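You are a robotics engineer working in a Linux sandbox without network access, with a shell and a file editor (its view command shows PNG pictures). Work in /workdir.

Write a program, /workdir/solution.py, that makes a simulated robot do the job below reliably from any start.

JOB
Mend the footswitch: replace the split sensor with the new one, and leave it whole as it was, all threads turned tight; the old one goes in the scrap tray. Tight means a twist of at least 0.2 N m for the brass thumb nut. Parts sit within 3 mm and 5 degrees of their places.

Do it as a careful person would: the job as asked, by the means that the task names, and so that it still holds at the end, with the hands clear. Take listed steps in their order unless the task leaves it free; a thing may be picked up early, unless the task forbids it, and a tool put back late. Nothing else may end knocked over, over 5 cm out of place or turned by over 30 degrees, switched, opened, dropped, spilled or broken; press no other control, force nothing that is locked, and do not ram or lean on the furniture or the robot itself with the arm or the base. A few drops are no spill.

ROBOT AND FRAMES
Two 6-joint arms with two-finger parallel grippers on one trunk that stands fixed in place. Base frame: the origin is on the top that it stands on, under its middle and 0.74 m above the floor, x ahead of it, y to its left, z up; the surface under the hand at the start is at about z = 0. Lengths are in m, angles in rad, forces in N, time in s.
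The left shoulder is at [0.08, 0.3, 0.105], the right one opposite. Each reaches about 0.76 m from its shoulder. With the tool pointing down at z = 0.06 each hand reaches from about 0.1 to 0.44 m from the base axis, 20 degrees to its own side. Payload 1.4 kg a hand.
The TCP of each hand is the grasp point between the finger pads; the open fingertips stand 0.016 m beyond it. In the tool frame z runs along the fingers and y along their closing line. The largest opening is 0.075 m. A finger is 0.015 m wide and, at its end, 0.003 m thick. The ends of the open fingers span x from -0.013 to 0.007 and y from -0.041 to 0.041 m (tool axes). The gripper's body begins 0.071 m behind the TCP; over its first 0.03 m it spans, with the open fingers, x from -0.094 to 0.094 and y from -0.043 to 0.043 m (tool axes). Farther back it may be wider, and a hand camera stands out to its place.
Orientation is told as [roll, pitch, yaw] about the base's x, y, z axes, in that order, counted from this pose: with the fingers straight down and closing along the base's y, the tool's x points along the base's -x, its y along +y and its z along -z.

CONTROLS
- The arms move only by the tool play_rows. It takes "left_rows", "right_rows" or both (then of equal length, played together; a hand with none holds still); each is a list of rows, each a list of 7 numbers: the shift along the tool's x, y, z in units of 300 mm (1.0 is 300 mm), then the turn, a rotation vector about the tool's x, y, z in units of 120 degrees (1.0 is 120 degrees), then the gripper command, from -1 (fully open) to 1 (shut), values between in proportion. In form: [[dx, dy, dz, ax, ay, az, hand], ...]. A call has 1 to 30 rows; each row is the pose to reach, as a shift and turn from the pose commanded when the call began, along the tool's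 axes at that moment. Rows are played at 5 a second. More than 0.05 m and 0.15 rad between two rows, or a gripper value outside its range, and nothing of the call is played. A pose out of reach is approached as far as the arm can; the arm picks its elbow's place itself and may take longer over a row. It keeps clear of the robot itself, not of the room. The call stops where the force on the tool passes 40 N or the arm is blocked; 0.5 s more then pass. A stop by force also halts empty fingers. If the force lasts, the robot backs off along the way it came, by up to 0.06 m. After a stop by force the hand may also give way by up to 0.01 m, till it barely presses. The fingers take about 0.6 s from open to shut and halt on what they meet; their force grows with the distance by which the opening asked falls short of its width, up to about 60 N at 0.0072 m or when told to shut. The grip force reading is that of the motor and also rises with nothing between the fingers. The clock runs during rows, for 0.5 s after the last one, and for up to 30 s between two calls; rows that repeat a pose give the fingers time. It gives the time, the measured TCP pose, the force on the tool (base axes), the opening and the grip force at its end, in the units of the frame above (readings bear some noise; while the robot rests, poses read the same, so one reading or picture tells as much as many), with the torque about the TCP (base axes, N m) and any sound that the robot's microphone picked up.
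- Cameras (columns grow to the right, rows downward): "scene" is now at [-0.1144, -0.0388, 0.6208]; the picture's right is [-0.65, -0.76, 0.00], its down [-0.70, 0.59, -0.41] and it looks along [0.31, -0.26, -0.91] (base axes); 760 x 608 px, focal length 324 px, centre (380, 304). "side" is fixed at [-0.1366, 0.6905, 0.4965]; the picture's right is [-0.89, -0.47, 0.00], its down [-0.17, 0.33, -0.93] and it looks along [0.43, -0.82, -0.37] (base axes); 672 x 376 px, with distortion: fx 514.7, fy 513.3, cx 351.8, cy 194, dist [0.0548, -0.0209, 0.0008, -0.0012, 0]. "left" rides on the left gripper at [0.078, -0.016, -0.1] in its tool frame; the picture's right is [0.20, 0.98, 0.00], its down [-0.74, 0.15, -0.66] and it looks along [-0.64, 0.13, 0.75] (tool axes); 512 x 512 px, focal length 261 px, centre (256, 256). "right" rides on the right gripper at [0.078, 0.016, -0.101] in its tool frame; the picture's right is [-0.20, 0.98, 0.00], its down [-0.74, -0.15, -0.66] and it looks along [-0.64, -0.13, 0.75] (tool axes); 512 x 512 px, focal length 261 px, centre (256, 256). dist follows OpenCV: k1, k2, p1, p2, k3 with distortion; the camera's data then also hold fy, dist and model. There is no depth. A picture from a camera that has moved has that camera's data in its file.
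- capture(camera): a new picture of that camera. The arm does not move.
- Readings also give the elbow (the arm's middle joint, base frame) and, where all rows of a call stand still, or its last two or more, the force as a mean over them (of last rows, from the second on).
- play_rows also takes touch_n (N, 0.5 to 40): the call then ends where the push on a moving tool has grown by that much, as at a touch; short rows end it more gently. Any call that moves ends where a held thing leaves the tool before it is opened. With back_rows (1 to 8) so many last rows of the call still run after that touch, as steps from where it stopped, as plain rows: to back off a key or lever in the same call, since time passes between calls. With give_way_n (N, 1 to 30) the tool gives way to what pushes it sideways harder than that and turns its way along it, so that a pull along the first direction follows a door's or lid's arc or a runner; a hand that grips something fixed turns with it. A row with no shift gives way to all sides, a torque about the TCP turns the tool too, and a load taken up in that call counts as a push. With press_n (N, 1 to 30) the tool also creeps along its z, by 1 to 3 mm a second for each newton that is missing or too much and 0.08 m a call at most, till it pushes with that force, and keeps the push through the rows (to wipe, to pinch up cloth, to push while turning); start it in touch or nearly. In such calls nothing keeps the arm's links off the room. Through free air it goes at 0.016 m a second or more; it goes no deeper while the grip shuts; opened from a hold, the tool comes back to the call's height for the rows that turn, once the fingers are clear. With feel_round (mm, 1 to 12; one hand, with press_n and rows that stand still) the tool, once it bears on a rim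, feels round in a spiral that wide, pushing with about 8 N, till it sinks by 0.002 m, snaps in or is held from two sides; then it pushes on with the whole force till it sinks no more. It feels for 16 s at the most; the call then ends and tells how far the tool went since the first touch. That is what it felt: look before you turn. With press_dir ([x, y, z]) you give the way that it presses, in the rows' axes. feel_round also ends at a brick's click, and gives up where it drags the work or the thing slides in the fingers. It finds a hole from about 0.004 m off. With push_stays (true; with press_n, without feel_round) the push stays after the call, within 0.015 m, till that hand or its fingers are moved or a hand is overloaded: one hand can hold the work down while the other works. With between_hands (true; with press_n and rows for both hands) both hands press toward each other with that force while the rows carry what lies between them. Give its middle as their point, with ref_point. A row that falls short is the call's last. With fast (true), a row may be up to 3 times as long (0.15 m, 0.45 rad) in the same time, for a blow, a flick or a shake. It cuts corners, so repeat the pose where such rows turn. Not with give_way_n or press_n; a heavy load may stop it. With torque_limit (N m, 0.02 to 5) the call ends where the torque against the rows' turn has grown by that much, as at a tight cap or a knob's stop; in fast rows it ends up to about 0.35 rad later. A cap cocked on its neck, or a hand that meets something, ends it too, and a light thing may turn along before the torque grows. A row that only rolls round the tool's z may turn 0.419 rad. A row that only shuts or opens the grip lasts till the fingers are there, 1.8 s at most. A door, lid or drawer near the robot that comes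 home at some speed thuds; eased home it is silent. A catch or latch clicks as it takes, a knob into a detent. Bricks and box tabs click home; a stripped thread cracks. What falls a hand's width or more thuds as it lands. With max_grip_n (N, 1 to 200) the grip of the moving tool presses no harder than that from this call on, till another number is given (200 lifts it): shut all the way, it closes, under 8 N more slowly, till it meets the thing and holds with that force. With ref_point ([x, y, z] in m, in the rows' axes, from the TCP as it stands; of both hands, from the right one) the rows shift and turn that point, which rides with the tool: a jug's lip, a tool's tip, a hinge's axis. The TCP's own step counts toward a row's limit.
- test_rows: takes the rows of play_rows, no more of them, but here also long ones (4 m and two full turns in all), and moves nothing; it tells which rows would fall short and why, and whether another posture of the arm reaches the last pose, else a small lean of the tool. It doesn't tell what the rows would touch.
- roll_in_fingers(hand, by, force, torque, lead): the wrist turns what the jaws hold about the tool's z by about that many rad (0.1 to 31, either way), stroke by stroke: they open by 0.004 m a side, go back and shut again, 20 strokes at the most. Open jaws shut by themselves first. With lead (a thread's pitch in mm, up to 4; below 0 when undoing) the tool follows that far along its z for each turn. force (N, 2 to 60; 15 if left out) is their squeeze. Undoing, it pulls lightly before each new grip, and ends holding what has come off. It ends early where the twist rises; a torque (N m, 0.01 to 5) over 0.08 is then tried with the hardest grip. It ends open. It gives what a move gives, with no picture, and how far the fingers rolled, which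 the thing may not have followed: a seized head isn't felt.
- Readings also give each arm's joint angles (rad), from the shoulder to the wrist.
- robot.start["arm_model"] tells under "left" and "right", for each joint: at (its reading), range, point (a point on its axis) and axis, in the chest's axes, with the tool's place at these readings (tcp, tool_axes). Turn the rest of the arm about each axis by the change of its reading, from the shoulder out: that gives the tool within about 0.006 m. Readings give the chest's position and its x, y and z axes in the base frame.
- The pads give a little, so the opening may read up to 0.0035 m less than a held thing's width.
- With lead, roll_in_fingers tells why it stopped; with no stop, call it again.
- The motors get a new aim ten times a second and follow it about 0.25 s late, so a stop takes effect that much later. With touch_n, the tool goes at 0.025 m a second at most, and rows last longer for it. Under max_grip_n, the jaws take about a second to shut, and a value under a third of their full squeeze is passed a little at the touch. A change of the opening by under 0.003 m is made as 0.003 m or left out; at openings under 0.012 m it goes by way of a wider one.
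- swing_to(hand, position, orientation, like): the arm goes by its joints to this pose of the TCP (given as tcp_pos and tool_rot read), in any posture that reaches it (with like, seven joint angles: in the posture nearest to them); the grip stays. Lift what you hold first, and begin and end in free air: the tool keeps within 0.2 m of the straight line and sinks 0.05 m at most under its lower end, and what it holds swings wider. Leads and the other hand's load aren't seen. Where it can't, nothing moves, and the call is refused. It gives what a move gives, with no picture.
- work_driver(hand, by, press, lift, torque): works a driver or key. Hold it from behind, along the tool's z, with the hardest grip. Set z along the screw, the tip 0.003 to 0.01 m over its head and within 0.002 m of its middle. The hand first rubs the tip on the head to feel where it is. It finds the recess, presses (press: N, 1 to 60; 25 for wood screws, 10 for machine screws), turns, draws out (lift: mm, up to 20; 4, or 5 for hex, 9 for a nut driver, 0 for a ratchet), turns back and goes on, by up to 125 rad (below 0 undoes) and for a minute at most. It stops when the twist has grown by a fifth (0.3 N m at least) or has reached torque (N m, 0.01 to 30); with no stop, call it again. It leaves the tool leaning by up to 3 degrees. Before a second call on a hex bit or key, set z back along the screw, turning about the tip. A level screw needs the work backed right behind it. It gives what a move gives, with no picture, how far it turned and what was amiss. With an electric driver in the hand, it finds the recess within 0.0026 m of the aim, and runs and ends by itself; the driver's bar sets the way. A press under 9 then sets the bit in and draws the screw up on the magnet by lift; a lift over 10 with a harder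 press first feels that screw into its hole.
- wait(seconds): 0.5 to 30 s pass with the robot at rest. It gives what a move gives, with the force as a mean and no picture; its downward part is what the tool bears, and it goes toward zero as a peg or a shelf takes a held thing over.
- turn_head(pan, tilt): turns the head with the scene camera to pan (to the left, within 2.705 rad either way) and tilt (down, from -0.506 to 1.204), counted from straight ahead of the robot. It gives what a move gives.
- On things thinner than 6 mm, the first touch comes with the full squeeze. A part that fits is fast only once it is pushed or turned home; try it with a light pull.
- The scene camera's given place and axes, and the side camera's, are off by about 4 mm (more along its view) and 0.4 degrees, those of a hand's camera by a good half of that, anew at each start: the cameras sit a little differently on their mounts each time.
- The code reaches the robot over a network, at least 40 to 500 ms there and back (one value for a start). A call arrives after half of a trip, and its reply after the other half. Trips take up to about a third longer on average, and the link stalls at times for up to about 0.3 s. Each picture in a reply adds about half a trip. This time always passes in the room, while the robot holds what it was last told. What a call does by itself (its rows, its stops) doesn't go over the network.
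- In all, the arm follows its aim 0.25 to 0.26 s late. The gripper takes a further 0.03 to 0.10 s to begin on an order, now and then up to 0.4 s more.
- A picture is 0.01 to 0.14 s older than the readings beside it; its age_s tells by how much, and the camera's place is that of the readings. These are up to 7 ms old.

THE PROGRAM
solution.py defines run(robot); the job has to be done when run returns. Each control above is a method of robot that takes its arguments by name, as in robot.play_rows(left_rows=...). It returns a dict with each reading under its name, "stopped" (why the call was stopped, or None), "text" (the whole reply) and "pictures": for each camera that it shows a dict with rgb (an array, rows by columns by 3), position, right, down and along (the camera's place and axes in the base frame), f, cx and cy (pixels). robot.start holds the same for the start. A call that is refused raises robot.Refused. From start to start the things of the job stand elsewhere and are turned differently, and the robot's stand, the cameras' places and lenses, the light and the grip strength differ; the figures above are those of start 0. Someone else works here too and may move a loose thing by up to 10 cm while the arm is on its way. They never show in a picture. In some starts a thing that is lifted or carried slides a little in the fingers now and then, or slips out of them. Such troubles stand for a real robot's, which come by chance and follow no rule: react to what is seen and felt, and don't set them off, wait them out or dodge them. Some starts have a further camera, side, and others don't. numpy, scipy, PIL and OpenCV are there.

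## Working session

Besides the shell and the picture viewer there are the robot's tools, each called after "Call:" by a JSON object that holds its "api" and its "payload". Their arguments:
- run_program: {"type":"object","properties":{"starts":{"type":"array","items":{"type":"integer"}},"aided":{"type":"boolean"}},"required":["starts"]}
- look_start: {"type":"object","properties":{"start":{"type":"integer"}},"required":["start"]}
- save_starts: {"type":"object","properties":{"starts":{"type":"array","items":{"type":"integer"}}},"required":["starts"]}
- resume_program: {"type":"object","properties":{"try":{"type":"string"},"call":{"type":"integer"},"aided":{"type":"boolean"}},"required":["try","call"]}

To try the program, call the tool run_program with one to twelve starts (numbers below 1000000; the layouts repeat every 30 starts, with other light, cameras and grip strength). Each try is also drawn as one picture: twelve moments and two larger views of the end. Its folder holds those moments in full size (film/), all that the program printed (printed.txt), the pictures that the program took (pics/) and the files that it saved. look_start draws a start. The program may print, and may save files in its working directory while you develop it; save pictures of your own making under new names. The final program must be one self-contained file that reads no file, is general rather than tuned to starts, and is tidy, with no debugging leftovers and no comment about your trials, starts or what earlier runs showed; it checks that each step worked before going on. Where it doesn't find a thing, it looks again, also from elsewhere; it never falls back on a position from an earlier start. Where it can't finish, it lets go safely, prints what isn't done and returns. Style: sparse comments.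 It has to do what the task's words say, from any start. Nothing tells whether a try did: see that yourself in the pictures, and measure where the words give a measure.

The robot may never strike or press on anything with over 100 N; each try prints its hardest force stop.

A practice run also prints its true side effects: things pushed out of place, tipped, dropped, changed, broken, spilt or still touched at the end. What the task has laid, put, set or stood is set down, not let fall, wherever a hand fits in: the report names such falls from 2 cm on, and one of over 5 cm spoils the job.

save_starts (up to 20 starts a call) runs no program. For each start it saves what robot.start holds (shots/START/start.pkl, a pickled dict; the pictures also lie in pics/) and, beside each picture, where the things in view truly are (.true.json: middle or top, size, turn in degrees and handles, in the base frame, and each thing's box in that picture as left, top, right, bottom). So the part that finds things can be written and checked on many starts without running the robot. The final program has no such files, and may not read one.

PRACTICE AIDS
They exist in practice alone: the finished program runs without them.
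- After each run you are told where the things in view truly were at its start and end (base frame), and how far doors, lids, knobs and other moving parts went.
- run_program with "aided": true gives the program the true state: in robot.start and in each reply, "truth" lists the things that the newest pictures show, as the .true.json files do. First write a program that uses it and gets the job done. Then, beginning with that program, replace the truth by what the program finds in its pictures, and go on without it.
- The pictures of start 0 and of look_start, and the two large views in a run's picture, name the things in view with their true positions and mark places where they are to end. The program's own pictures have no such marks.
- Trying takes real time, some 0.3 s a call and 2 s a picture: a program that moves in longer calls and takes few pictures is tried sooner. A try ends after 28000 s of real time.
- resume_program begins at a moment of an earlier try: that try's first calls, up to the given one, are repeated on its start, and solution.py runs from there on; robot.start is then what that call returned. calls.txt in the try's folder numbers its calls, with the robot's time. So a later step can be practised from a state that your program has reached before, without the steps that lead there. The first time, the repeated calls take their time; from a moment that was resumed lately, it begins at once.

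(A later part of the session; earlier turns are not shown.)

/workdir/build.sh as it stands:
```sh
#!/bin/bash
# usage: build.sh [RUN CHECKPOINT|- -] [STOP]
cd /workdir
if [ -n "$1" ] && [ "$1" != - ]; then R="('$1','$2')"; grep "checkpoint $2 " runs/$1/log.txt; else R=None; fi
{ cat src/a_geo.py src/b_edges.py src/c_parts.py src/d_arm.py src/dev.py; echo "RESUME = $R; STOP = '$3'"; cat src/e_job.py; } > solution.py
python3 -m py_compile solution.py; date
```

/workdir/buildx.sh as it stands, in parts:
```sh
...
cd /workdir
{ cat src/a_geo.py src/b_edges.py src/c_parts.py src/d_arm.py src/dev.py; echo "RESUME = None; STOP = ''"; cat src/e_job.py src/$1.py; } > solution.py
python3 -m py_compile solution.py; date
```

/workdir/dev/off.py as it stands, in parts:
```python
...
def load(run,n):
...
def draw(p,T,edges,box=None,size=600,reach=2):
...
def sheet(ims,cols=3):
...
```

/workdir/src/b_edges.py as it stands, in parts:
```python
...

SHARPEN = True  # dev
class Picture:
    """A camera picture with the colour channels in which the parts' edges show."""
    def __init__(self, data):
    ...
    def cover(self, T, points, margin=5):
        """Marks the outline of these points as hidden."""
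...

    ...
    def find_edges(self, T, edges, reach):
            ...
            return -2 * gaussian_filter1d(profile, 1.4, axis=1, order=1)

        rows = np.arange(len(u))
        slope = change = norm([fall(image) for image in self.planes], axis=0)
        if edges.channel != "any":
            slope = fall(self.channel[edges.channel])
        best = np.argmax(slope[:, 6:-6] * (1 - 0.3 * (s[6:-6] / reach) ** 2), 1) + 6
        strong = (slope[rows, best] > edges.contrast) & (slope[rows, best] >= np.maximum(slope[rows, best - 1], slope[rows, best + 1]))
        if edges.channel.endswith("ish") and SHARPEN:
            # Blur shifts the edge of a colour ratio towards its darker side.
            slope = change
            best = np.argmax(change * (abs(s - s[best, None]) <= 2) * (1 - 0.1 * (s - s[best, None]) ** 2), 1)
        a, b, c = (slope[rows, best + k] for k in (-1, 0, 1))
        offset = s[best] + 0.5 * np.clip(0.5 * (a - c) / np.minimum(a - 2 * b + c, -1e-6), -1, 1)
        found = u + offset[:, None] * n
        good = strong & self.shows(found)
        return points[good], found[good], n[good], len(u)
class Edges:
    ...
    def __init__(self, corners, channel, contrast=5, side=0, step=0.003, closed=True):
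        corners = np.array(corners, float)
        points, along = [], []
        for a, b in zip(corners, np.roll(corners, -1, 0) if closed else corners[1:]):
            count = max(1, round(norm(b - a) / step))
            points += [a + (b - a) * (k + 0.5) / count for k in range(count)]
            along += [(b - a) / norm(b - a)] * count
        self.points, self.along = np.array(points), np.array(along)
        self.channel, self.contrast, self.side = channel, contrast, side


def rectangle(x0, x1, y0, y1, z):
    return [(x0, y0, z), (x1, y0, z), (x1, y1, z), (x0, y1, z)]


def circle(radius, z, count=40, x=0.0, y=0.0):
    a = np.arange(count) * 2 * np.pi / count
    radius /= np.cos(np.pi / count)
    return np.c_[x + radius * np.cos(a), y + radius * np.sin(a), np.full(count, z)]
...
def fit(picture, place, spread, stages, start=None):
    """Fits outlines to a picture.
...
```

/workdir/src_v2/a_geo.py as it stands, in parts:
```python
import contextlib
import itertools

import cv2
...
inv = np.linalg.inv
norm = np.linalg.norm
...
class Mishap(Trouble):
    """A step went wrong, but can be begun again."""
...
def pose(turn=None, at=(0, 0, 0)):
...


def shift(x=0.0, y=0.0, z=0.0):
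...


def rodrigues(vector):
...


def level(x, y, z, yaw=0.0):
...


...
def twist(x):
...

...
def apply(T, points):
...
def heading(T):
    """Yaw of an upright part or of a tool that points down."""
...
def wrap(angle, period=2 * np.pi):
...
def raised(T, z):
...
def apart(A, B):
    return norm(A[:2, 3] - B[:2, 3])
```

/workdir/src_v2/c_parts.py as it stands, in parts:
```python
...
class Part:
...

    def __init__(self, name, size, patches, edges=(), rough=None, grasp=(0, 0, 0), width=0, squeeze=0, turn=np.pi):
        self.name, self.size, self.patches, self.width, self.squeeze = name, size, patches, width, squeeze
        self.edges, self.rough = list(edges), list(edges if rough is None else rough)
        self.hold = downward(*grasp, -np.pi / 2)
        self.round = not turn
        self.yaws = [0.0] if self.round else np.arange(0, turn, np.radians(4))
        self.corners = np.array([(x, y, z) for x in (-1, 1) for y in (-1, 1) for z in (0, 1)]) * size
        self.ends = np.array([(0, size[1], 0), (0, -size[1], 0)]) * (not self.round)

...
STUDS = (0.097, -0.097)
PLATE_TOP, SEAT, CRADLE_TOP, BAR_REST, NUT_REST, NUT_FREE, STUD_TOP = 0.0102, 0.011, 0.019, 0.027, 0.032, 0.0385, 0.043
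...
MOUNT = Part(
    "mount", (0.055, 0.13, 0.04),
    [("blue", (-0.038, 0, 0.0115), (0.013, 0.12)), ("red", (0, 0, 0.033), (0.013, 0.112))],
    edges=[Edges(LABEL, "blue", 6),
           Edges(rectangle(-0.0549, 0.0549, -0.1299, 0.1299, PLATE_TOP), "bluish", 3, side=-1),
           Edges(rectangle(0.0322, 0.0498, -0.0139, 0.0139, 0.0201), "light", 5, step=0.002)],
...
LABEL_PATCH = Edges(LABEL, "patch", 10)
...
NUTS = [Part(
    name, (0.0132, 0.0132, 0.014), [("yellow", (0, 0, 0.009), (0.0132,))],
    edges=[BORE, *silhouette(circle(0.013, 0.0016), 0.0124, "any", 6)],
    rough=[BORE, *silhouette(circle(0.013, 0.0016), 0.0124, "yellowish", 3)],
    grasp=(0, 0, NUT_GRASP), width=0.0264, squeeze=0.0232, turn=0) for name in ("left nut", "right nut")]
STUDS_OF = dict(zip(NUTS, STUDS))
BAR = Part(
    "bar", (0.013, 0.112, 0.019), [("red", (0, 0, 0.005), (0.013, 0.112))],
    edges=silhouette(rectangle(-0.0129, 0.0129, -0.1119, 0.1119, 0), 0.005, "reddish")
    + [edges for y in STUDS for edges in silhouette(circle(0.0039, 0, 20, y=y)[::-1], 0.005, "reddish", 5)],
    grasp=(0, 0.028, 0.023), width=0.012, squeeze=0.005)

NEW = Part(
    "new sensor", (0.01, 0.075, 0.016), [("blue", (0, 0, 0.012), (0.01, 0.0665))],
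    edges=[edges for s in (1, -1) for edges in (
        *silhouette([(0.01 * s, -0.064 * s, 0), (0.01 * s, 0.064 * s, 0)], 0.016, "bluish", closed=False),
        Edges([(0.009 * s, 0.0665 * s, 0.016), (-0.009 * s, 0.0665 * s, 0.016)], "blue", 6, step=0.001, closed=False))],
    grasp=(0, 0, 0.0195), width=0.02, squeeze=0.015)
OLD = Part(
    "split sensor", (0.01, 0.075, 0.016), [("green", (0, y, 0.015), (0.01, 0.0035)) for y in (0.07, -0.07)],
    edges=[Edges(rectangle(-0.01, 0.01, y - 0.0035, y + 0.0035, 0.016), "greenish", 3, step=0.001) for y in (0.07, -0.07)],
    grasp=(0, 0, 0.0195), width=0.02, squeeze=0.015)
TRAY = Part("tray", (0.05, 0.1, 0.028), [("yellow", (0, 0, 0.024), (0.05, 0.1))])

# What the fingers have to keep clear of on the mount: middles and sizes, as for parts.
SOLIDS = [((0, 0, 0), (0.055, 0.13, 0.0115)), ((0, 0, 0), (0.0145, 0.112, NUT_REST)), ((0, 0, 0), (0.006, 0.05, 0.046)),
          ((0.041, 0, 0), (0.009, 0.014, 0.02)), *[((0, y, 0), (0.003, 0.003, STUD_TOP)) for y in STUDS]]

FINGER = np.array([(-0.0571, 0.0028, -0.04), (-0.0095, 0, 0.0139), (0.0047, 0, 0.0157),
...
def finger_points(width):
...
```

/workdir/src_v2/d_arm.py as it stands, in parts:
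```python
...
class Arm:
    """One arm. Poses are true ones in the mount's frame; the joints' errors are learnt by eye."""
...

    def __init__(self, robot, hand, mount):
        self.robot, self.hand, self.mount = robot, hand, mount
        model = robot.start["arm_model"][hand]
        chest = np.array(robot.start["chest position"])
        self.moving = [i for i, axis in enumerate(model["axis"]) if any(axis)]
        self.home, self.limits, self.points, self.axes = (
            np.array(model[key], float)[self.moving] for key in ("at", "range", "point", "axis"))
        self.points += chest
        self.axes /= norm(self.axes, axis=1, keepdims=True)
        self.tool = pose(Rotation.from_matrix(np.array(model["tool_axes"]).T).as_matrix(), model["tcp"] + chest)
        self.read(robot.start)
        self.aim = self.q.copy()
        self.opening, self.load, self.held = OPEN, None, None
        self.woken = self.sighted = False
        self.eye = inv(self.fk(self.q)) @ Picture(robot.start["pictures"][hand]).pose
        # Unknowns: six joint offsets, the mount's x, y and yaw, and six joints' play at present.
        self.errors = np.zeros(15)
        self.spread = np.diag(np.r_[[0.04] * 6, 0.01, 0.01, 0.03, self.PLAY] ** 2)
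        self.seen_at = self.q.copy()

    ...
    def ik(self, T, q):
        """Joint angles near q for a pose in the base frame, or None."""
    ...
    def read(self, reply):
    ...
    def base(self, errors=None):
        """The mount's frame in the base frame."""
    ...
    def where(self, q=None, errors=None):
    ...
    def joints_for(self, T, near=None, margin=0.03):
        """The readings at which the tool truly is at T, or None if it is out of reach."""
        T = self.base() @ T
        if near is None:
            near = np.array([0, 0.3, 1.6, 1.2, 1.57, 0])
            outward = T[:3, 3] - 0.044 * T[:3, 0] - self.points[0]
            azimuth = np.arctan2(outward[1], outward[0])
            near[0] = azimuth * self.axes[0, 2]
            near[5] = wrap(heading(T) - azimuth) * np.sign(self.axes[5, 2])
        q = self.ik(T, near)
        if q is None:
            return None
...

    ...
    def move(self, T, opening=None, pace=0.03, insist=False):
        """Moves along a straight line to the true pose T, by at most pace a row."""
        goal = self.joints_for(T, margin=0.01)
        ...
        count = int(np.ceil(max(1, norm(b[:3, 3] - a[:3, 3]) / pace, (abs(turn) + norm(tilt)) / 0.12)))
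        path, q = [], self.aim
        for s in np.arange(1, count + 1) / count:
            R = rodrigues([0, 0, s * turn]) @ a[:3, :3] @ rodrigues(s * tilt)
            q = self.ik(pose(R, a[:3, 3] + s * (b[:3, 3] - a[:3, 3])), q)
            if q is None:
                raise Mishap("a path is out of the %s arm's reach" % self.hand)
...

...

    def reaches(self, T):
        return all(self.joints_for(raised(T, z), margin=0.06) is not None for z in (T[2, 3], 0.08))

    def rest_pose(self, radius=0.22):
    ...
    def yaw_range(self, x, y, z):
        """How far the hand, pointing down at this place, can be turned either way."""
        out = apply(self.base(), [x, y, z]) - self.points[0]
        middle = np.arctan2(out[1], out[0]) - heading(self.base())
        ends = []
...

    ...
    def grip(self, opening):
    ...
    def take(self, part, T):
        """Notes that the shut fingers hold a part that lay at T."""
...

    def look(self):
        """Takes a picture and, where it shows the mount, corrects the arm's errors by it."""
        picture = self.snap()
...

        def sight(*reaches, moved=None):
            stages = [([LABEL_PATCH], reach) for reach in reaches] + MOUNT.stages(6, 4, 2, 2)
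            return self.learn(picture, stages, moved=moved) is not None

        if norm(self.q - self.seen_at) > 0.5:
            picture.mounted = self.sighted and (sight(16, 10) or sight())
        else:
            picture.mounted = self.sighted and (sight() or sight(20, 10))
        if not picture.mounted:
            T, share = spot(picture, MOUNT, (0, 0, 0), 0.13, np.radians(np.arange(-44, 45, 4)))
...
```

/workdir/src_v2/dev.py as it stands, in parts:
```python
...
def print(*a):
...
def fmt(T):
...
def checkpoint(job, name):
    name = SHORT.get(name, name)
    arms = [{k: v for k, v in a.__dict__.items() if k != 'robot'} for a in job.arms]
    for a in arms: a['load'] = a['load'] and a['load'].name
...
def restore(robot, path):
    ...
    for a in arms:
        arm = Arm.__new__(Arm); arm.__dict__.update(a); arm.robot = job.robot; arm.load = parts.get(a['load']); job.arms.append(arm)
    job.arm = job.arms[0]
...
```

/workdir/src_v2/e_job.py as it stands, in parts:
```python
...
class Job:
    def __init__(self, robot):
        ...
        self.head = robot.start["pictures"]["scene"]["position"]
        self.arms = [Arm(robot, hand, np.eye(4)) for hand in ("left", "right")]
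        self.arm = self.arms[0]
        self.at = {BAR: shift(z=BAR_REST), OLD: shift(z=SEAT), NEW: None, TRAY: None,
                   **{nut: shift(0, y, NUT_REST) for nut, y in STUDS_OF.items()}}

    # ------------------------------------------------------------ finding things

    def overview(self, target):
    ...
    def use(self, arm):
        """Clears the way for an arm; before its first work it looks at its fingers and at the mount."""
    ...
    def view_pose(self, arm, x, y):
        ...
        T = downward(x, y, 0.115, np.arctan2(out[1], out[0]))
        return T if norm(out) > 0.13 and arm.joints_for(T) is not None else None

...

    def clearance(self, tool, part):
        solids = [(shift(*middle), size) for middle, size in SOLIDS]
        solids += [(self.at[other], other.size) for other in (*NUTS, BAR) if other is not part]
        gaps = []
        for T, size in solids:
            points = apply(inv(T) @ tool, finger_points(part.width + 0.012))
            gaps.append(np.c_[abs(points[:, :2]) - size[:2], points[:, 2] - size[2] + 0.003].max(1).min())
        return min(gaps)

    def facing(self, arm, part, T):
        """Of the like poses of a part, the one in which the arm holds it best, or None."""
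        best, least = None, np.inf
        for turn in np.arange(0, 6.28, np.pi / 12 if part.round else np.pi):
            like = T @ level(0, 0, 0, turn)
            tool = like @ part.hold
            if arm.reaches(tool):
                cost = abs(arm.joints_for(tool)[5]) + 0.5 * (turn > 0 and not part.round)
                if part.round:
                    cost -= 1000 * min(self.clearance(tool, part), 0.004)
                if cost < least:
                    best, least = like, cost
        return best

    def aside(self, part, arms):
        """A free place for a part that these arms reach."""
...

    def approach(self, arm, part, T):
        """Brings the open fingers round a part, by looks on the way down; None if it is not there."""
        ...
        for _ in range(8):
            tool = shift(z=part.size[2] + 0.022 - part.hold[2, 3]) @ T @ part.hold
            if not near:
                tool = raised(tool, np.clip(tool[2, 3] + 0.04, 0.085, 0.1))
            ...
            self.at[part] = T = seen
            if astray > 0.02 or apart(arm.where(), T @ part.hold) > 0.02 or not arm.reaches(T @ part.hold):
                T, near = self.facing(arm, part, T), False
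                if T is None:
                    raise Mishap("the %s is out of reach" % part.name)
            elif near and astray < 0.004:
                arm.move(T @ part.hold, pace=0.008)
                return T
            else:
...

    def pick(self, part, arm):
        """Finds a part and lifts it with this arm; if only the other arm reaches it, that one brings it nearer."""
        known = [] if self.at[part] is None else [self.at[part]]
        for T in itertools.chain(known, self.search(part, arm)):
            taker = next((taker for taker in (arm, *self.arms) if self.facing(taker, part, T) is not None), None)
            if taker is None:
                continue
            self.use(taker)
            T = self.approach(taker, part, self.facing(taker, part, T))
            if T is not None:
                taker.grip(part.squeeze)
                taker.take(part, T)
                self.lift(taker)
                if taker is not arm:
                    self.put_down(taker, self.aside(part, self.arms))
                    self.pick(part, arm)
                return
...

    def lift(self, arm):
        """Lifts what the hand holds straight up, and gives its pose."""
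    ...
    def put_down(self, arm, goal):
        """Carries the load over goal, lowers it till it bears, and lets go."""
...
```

View /workdir/pics/a.png

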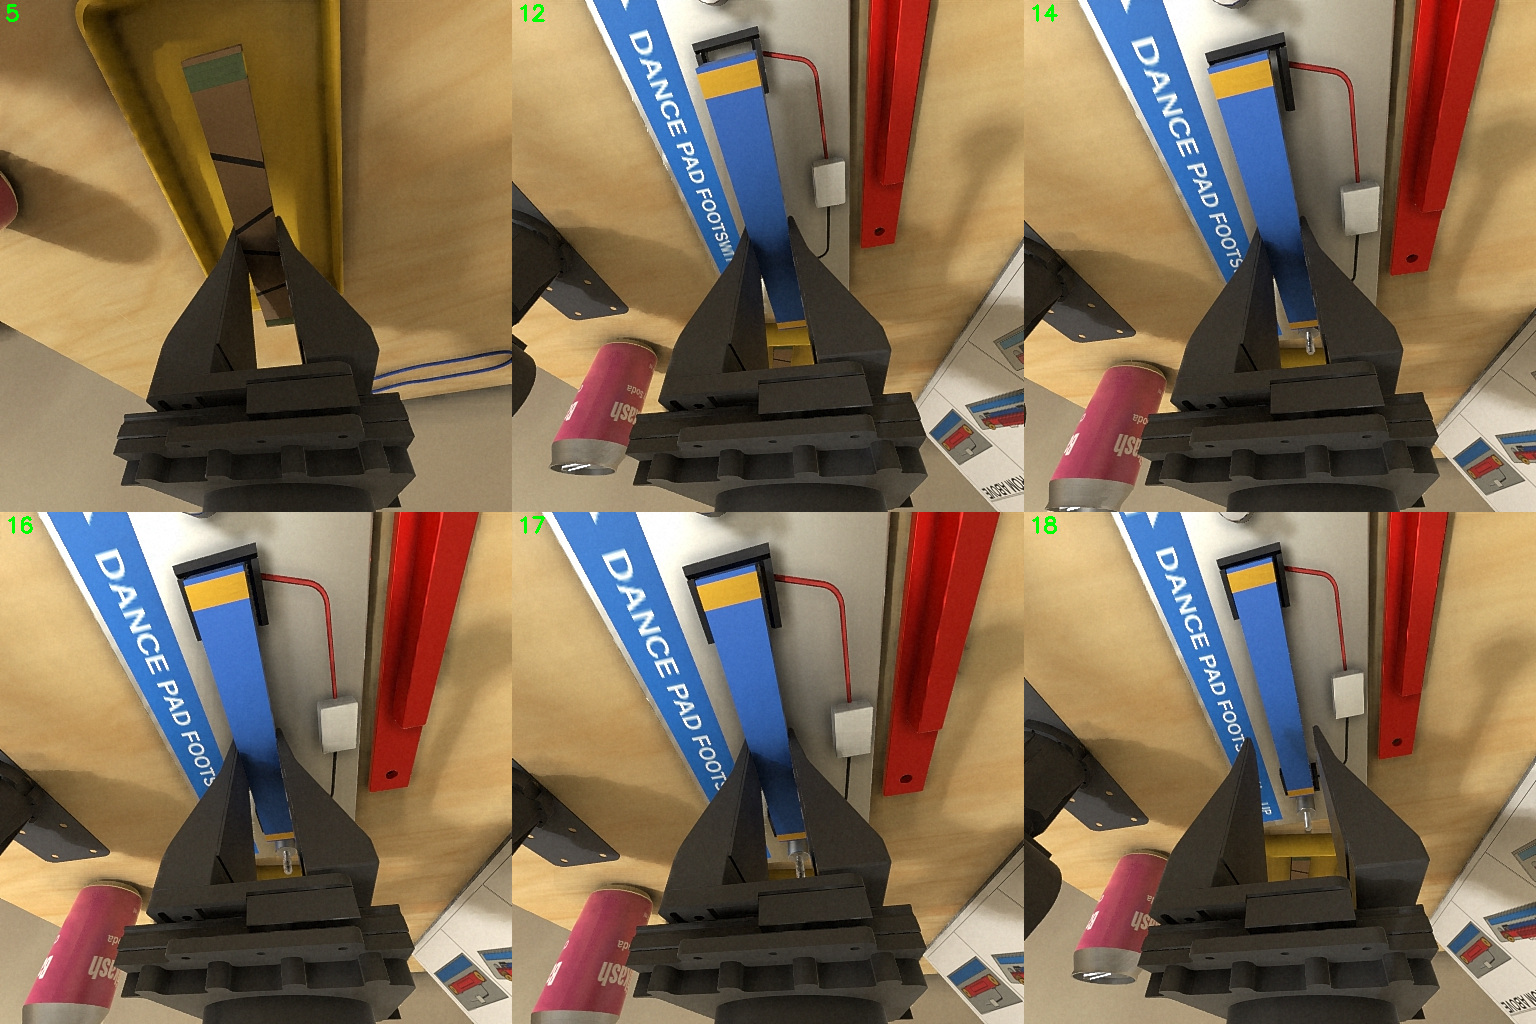

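```bash
cd /workdir && python3 - <<'E'
def sub(path, *pairs):
    s=open(path).read()
    for a,b in pairs:
        assert s.count(a)==1,(path,a,s.count(a))
        s=s.replace(a,b)
    open(path,'w').write(s)

sub('src/a_geo.py',
("import contextlib\n","import contextlib\nimport copy\n"),
('''    return norm(A[:2, 3] - B[:2, 3])
''','''    return norm(A[:2, 3] - B[:2, 3])


def gap(solids, points):
    """How far points lie outside of boxes, each given by the pose of its foot, half its width and length, and its height."""
    return np.min([(abs(apply(inv(T), points) - (0, 0, height / 2)) - (x, y, height / 2)).max(-1)
                   for T, (x, y, height) in solids], axis=0)
'''))

sub('src/b_edges.py',
("SHARPEN = True  # dev\n",""),
(' and SHARPEN:',':'),
('''        self.channel, self.contrast, self.side = channel, contrast, side
''','''        self.channel, self.contrast, self.side = channel, contrast, side

    def seen_from(self, eye, solids):
        """The outline without the points that these solids hide."""
        rays = self.points[:, None] + (eye - self.points)[:, None] * np.linspace(0, 0.7, 60)[:, None]
        free = gap(solids, rays).min(1) > 0.0015
        part = copy.copy(self)
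        part.points, part.along = self.points[free], self.along[free]
        return part
'''))

sub('src/c_parts.py',
('''    def __init__(self, name, size, patches, edges=(), rough=None, grasp=(0, 0, 0), width=0, squeeze=0, turn=np.pi):
        self.name, self.size, self.patches, self.width, self.squeeze = name, size, patches, width, squeeze
''','''    def __init__(self, name, size, patches, edges=(), rough=None, boxes=None, grasp=(0, 0, 0), width=0, squeeze=0,
                 turn=np.pi):
        self.name, self.size, self.patches, self.width, self.squeeze = name, size, patches, width, squeeze
        self.boxes = boxes or [size]
'''),
('''    grasp=(0, 0.028, 0.023), width=0.012''','''    boxes=[(0.013, 0.112, 0.005), (0.006, 0.05, 0.019)], grasp=(0, 0.028, 0.023), width=0.012'''),
('''# What the fingers have to keep clear of on the mount: middles and sizes, as for parts.
SOLIDS = [((0, 0, 0), (0.055, 0.13, 0.0115)), ((0, 0, 0), (0.0145, 0.112, NUT_REST)), ((0, 0, 0), (0.006, 0.05, 0.046)),
          ((0.041, 0, 0), (0.009, 0.014, 0.02)), *[((0, y, 0), (0.003, 0.003, STUD_TOP)) for y in STUDS]]
''','''# The mount's plate, cradle, junction box and studs.
FIXTURES = [(shift(), (0.055, 0.13, 0.0115)), (shift(), (0.0145, 0.105, CRADLE_TOP)), (shift(0.041), (0.009, 0.014, 0.02)),
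            *[(shift(0, y), (0.003, 0.003, STUD_TOP)) for y in STUDS]]
'''))

sub('src/d_arm.py',
('''    def __init__(self, robot, hand, mount):
        self.robot, self.hand, self.mount = robot, hand, mount
''','''    def __init__(self, robot, hand, things):
        self.robot, self.hand, self.things, self.mount = robot, hand, things, np.eye(4)
'''),
('''        path, q = [], self.aim
        for s in np.arange(1, count + 1) / count:
            R = rodrigues([0, 0, s * turn]) @ a[:3, :3] @ rodrigues(s * tilt)
            q = self.ik(pose(R, a[:3, 3] + s * (b[:3, 3] - a[:3, 3])), q)
''','''        nearest = min(norm(self.outward(a[:3, 3])), norm(self.outward(b[:3, 3])), 0.18)
        path, q = [], self.aim
        for s in np.arange(1, count + 1) / count:
            R = rodrigues([0, 0, s * turn]) @ a[:3, :3] @ rodrigues(s * tilt)
            point = a[:3, 3] + s * (b[:3, 3] - a[:3, 3])
            point[:2] += self.outward(point) * max(0, nearest / norm(self.outward(point)) - 1)
            q = self.ik(pose(R, point), q)
'''),
('''"""Moves along a straight line to the true pose T, by at most pace a row."""''',
 '''"""Moves to the true pose T by at most pace a row, in a straight line unless that passes the arm's foot."""'''),
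('''    def reaches(self, T):
        return all(self.joints_for(raised(T, z), margin=0.06) is not None for z in (T[2, 3], 0.08))
''','''    def outward(self, point):
        """The level way from the arm's foot to a point of the base frame."""
        return point[:2] - self.points[0, :2]

    def reaches(self, T):
        """Whether the hand gets to T, and over it, and keeps clear of the arm's foot."""
        tool = self.base() @ T
        out = self.outward(tool[:3, 3])
        turn = abs(wrap(heading(tool) - np.arctan2(out[1], out[0])))
        if norm(out) < 0.128 + 0.016 * turn or norm(self.outward((tool @ self.eye)[:3, 3])) < 0.096:
            return False
        return all(self.joints_for(raised(T, z), margin=0.06) is not None for z in (T[2, 3], 0.08))
'''),
('''            outward = T[:3, 3] - 0.044 * T[:3, 0] - self.points[0]
            azimuth = np.arctan2(outward[1], outward[0])
''','''            out = self.outward(T[:3, 3] - 0.044 * T[:3, 0])
            azimuth = np.arctan2(out[1], out[0])
'''),
('''        out = apply(self.base(), [x, y, z]) - self.points[0]
''','''        out = self.outward(apply(self.base(), [x, y, z]))
'''),
('''    def look(self):
''','''    def solids(self, but=None):
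        """The parts of the job as boxes, where they are thought to be."""
        places = {**self.things, self.load: self.where() @ self.held} if self.load else self.things
        return [(T, box) for part, T in places.items() if T is not None and part not in (but, TRAY) for box in part.boxes]

    def look(self):
'''),
('''            stages = [([LABEL_PATCH], reach) for reach in reaches] + MOUNT.stages(6, 4, 2, 2)
''','''            eye = apply(inv(shift() if moved is None else moved), picture.pose[:3, 3])
            patch, *edges = (outline.seen_from(eye, self.solids()) for outline in (LABEL_PATCH, *MOUNT.edges))
            stages = [([patch], reach) for reach in reaches] + [(edges, reach) for reach in (6, 4, 2, 2)]
'''))

sub('src/e_job.py',
('''        self.arms = [Arm(robot, hand, np.eye(4)) for hand in ("left", "right")]
        self.arm = self.arms[0]
''',''),
('''for nut, y in STUDS_OF.items()}}
''','''for nut, y in STUDS_OF.items()}}
        self.arms = [Arm(robot, hand, self.at) for hand in ("left", "right")]
        self.arm = self.arms[0]
'''),
("return T if norm(out) > 0.13 and arm.joints_for(T) is not None else None","return T if arm.reaches(T) else None"),
('''    def clearance(self, tool, part):
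        solids = [(shift(*middle), size) for middle, size in SOLIDS]
        solids += [(self.at[other], other.size) for other in (*NUTS, BAR) if other is not part]
        gaps = []
        for T, size in solids:
            points = apply(inv(T) @ tool, finger_points(part.width + 0.012))
            gaps.append(np.c_[abs(points[:, :2]) - size[:2], points[:, 2] - size[2] + 0.003].max(1).min())
        return min(gaps)

    def facing(self, arm, part, T):
        """Of the like poses of a part, the one in which the arm holds it best, or None."""
        best, least = None, np.inf
        for turn in np.arange(0, 6.28, np.pi / 12 if part.round else np.pi):
            like = T @ level(0, 0, 0, turn)
            tool = like @ part.hold
            if arm.reaches(tool):
                cost = abs(arm.joints_for(tool)[5]) + 0.5 * (turn > 0 and not part.round)
                if part.round:
                    cost -= 1000 * min(self.clearance(tool, part), 0.004)
                if cost < least:
                    best, least = like, cost
        return best
''','''    def facing(self, arm, part, T, along=0.0):
        """Of the like poses of a part, the one in which the arm holds it best, or None.

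        along is how far from its usual place the part is to be gripped.
        """
        hold = inv(arm.held) if arm.load is part else shift(0, along) @ part.hold
        best, least = None, np.inf
        for turn in np.arange(0, 6.28, np.pi / 12 if part.round else np.pi):
            like = T @ level(0, 0, 0, turn)
            if arm.reaches(like @ hold):
                cost = abs(arm.joints_for(like @ hold)[5]) + 0.5 * (turn > 0 and not part.round)
                if part.round:
                    fingers = apply(shift(z=0.003) @ like @ hold, finger_points(part.width + 0.012))
                    cost -= 1000 * min(gap(FIXTURES + arm.solids(but=part), fingers).min(), 0.004)
                if cost < least:
                    best, least = like, cost
        return best

    def grasp(self, part, T, arms):
        """The first arm that can take a part at T, if need be off its middle: arm, pose and offset, or None."""
        for along in part.offsets:
            for arm in arms:
                like = self.facing(arm, part, T, along)
                if like is not None:
                    return arm, like, along
        return None
'''),
('''    def approach(self, arm, part, T):''','''    def approach(self, part, arm, T, along):'''),
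('''            tool = shift(z=part.size[2] + 0.022 - part.hold[2, 3]) @ T @ part.hold
''','''            hold = shift(0, along) @ part.hold
            tool = shift(z=part.size[2] + 0.022 - hold[2, 3]) @ T @ hold
'''),
('''            if astray > 0.02 or apart(arm.where(), T @ part.hold) > 0.02 or not arm.reaches(T @ part.hold):
                T, near = self.facing(arm, part, T), False
                if T is None:
                    raise Mishap("the %s is out of reach" % part.name)
            elif near and astray < 0.004:
                arm.move(T @ part.hold, pace=0.008)
''','''            if astray > 0.02 or apart(arm.where(), T @ hold) > 0.02 or not arm.reaches(T @ hold):
                grasp, near = self.grasp(part, T, [arm]), False
                if grasp is None:
                    raise Mishap("the %s is out of reach" % part.name)
                _, T, along = grasp
            elif near and astray < 0.004:
                arm.move(T @ hold, pace=0.008)
'''),
('''        """Finds a part and lifts it with this arm; if only the other arm reaches it, that one brings it nearer."""''',
 '''        """Finds a part and lifts it with this arm; from a place that is awkward for it, the part is first brought nearer."""'''),
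('''            taker = next((taker for taker in (arm, *self.arms) if self.facing(taker, part, T) is not None), None)
            if taker is None:
                continue
            self.use(taker)
            T = self.approach(taker, part, self.facing(taker, part, T))
            if T is not None:
                taker.grip(part.squeeze)
                taker.take(part, T)
                self.lift(taker)
                if taker is not arm:
                    self.put_down(taker, self.aside(part, self.arms))
''','''            grasp = self.grasp(part, T, [arm]) or self.grasp(part, T, self.arms)
            if grasp is None:
                continue
            taker = grasp[0]
            self.use(taker)
            T = self.approach(part, *grasp)
            if T is not None:
                taker.grip(part.squeeze)
                taker.take(part, T)
                self.lift(taker)
                if taker is not arm or (part is not OLD and abs((part.hold @ arm.held)[1, 3]) > 0.012):
                    self.put_down(taker, self.aside(part, [taker, arm]))
'''))
sub('src/c_parts.py',
('''        self.round = not turn
''','''        self.round = not turn
        self.offsets = (0,) if self.round else [y - grasp[1] for y in (grasp[1], 0.025, -0.025, 0.045, -0.045)]
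'''))
sub('src/dev.py',
("if k != 'robot'}","if k not in ('robot', 'things')}"),
("arm.robot = job.robot;","arm.robot = job.robot; arm.things = job.at;"))
E
cat > dev/t7.py <<'E'
exec(open('dev/off.py').read())
import glob
QUIET=True
# mount sighting with and without the occlusion filter
for run in ('016_start101','016_start102','016_start129'):
    for f in sorted(glob.glob(f'runs/{run}/k0*.pkl')):
        n=int(f[-7:-4]); p=load(run,n)
        if n in (1,2,3,4): continue
        solids=[(shift(z=BAR_REST),b) for b in BAR.boxes]+[(shift(z=SEAT),OLD.size)]+[(shift(0,y,NUT_REST),NUTS[0].size) for y in STUDS]
        if p.k['load']: solids.append((p.tool@p.k['held'],NEW.size)); p.cover(inv(p.k['eye'])@p.k['held'],NEW.corners,3)
        out=[]
        for filt in (0,1):
            E=[e.seen_from(p.pose[:3,3],solids) for e in MOUNT.edges] if filt else MOUNT.edges
            V=inv(p.pose)
            x,_,good,seen=fit(p,lambda x:V@twist(x),np.diag(np.array([.003,.003,.003,.01,.01,.02])**2),[(E,r) for r in (10,6,4,2,2)])
            out.append('%-36s %3d/%3d'%(fmt(twist(x)),good,seen))
        print(run,n,p.k['mounted'],*out)
E
python3 dev/t7.py
```

```text
016_start101 0 True [-0.0 -0.1 -0.3|-0.1 0.2 0.0]        233/293 [-0.0 -0.2 -0.2|-0.1 0.2 0.0]        229/279
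016_start101 5 True [0.3 -3.9 0.4|0.1 0.0 -0.1]          141/237 [0.3 -3.5 0.6|0.1 -0.2 -0.1]         101/169
016_start101 6 True [0.2 -4.0 0.4|0.1 -0.2 -0.1]         106/228 [0.2 -4.0 0.4|0.1 -0.3 -0.1]         106/165
016_start101 7 False [-0.6 -0.0 -2.2|0.0 -0.2 0.5]         45/141 [1.0 0.0 -0.7|0.0 0.0 0.2]            45/ 82
016_start101 8 False [2.3 0.0 0.4|0.0 0.1 0.1]             45/146 [2.3 0.0 0.4|0.0 0.1 0.1]             45/ 92
016_start101 9 True [0.4 1.0 0.5|-0.0 0.0 -0.1]          155/274 [0.1 0.3 0.2|-0.0 -0.0 -0.1]          98/198
016_start101 10 False [-2.6 -0.0 -1.7|-0.1 0.0 0.3]         13/ 89 [-2.6 -0.0 -1.7|-0.1 0.0 0.3]         13/ 89
016_start102 0 True [0.1 -0.2 -0.0|0.2 -0.3 0.0]         318/379 [0.1 -0.1 0.0|0.2 -0.3 0.0]          317/353
016_start102 5 True [-0.2 -0.1 -0.3|0.2 0.1 -0.2]        114/250 [-0.2 -0.1 -0.3|0.2 0.1 -0.2]        114/192
016_start102 6 True [-0.2 -0.2 -0.3|-0.0 0.1 0.0]        135/258 [-0.2 -0.2 -0.3|-0.1 0.1 0.0]        133/206
016_start102 7 False [-0.1 -1.0 -0.6|0.2 -0.0 -0.4]        58/162 [-0.1 -1.0 -0.6|0.2 -0.0 -0.4]        53/104
016_start102 8 False [0.2 -1.1 -0.4|0.0 0.0 -0.5]          57/163 [0.2 -1.1 -0.4|0.0 0.0 -0.5]          52/106
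016_start102 9 True [-0.2 -0.2 -0.3|0.1 0.1 -0.1]        121/257 [-0.2 -0.2 -0.2|0.1 0.1 -0.1]        123/200
016_start102 10 True [-0.0 0.5 0.3|0.3 -0.2 0.0]          171/196 [-0.0 0.5 0.3|0.3 -0.2 0.0]          171/196
016_start129 0 True [0.1 -0.1 -0.2|0.3 -0.1 0.0]         239/361 [0.1 -0.2 -0.2|0.3 -0.2 0.0]         255/347
016_start129 5 True [-0.4 -0.3 -0.7|0.3 0.0 -0.1]        104/243 [-0.4 -0.3 -0.7|0.3 0.0 -0.1]        105/186
016_start129 6 True [-0.1 -0.4 -0.3|-0.0 0.1 0.1]        115/253 [-0.1 -0.4 -0.3|0.0 0.1 0.0]         117/202
016_start129 7 False [-0.0 -1.5 -0.8|0.3 -0.0 -0.3]        51/150 [-0.0 -1.5 -0.8|0.3 -0.0 -0.3]        49/ 99
016_start129 8 False [0.3 -1.5 -0.5|-0.0 0.0 -0.1]         28/141 [0.3 -1.5 -0.6|0.0 -0.0 -0.1]         17/ 44
016_start129 9 True [-0.3 -0.5 -0.4|-0.1 0.1 0.1]        100/244 [-0.3 -0.4 -0.4|-0.0 0.0 0.0]        108/189
016_start129 10 True [-0.0 0.4 0.1|0.3 -0.3 -0.0]         142/177 [-0.0 0.4 0.1|0.3 -0.3 -0.0]         142/177
```

```bash
cd /workdir && cat > dev/t8.py <<'E'
exec(open('dev/off.py').read())
QUIET=True
ims=[]
for run,n in (('016_start101',5),('016_start101',6),('016_start101',7),('016_start129',5),('016_start102',7),('016_start101',10)):
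    p=load(run,n)
    solids=[(shift(z=BAR_REST),b) for b in BAR.boxes]+[(shift(z=SEAT),OLD.size)]+[(shift(0,y,NUT_REST),NUTS[0].size) for y in STUDS]
    if p.k['load']: solids.append((p.tool@p.k['held'],NEW.size)); p.cover(inv(p.k['eye'])@p.k['held'],NEW.corners,3)
    E=[e.seen_from(p.pose[:3,3],solids) for e in MOUNT.edges]
    V=inv(p.pose)
    x,_,good,seen=fit(p,lambda x:V@twist(x),np.diag(np.array([.003,.003,.003,.01,.01,.02])**2),[(E,r) for r in (10,6,4,2,2)])
    ims.append(draw(p,twist(x),E,box=np.array([0,0,512]),size=640,reach=3))
sheet(ims)
E
python3 dev/t8.py
```

```text
(no output)
```

View /workdir/pics/a.png

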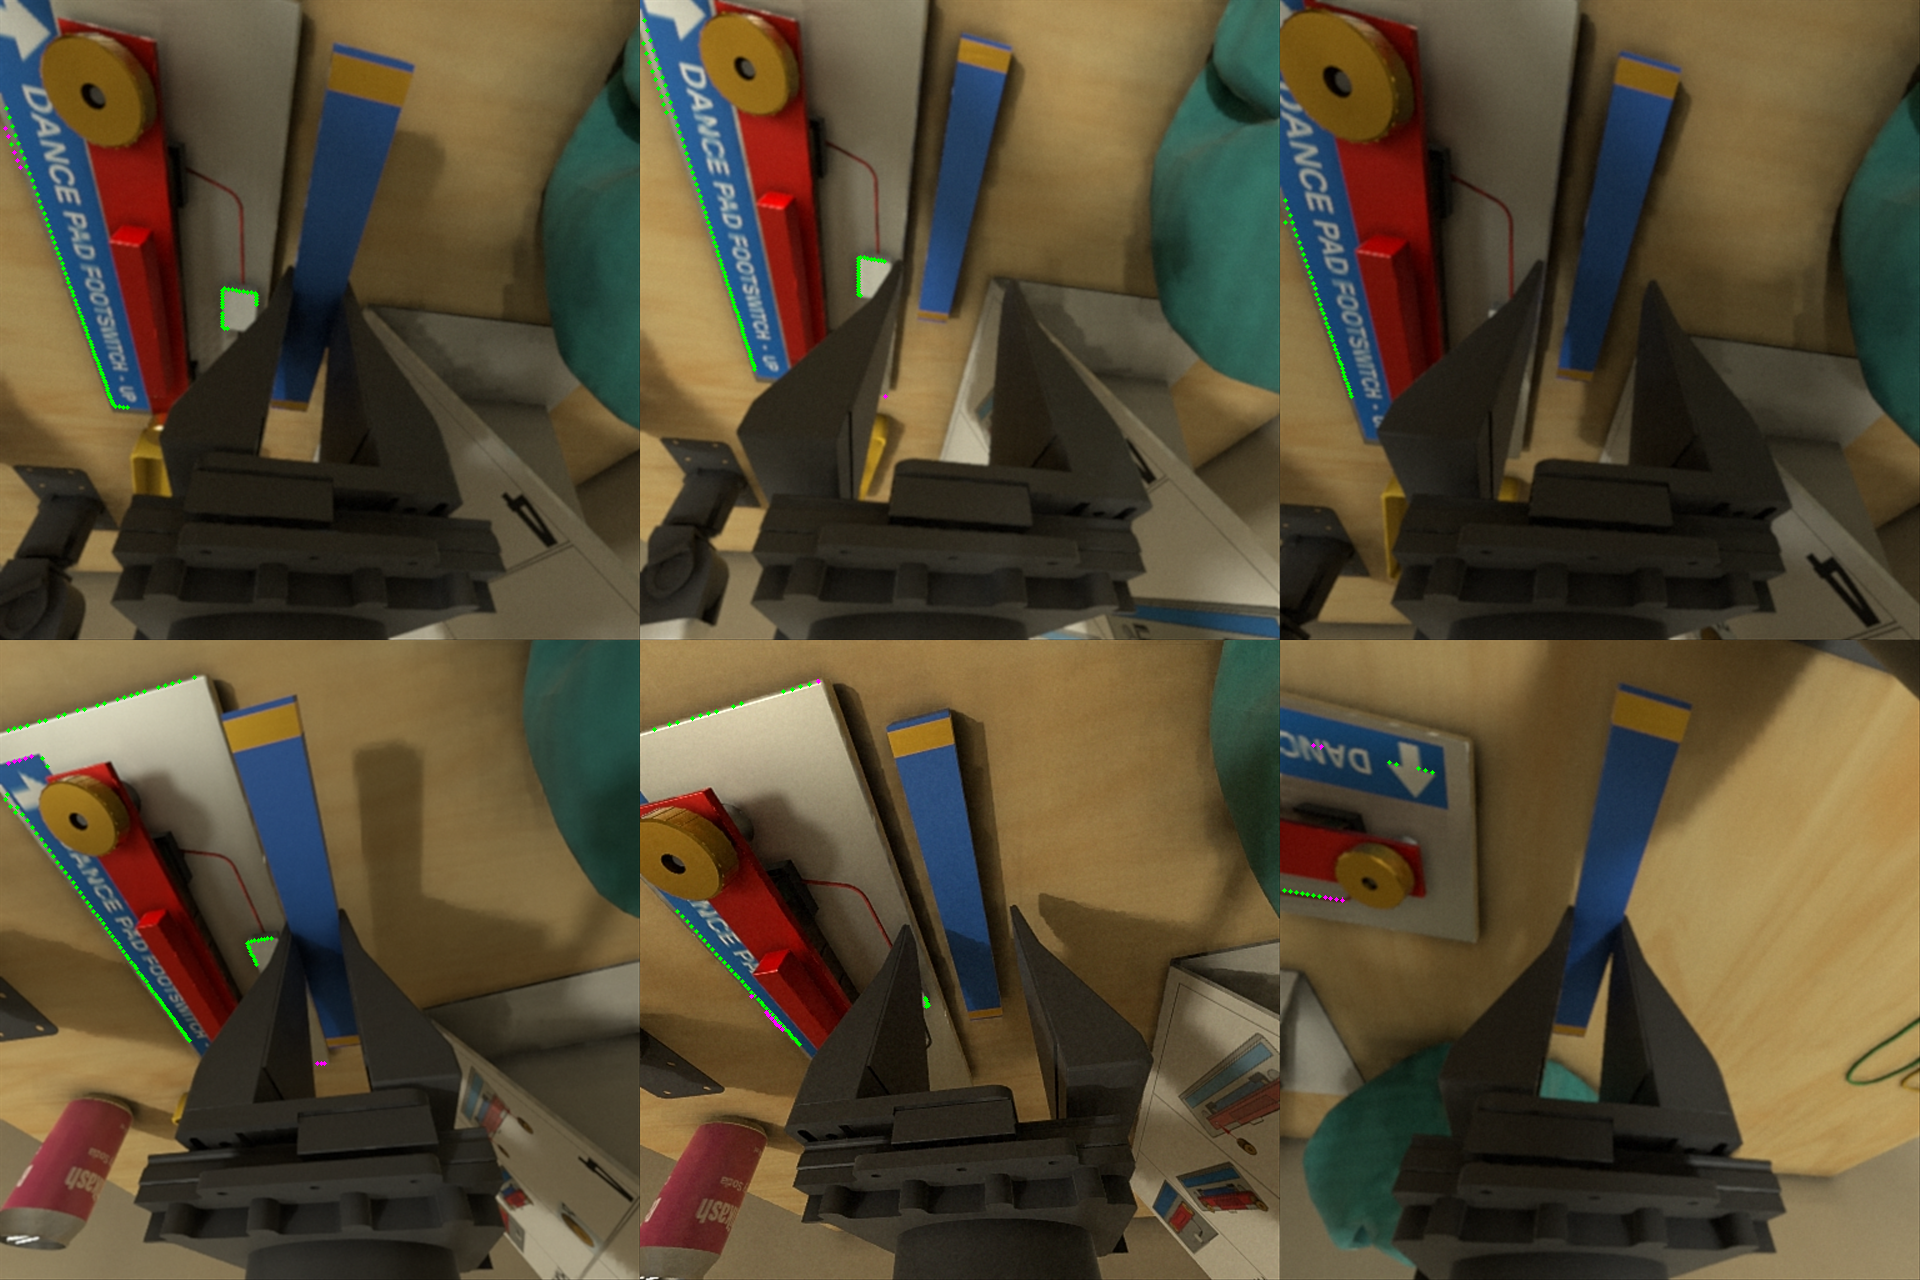

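```bash
cd /workdir && python3 - <<'E'
s=open('src/d_arm.py').read()
a='''            stages = [([patch], reach) for reach in reaches] + [(edges, reach) for reach in (6, 4, 2, 2)]
'''
b='''            stages = [([patch], reach) for reach in reaches] + [(edges, reach) for reach in (10, 6, 4, 2, 2)[not reaches:]]
'''
assert a in s
s=s.replace(a,b)
a='''            picture.mounted = self.sighted and (sight(16, 10) or sight())
        else:
            picture.mounted = self.sighted and (sight() or sight(20, 10))
'''
b='''            picture.mounted = self.sighted and (sight(16, 10) or sight() or sight(40, 25, 15))
        else:
            picture.mounted = self.sighted and (sight() or sight(20, 10) or sight(40, 25, 15))
'''
assert a in s
s=s.replace(a,b)
open('src/d_arm.py','w').write(s)
E
./build.sh; nproc
```

```text
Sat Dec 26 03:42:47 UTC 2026
2
```

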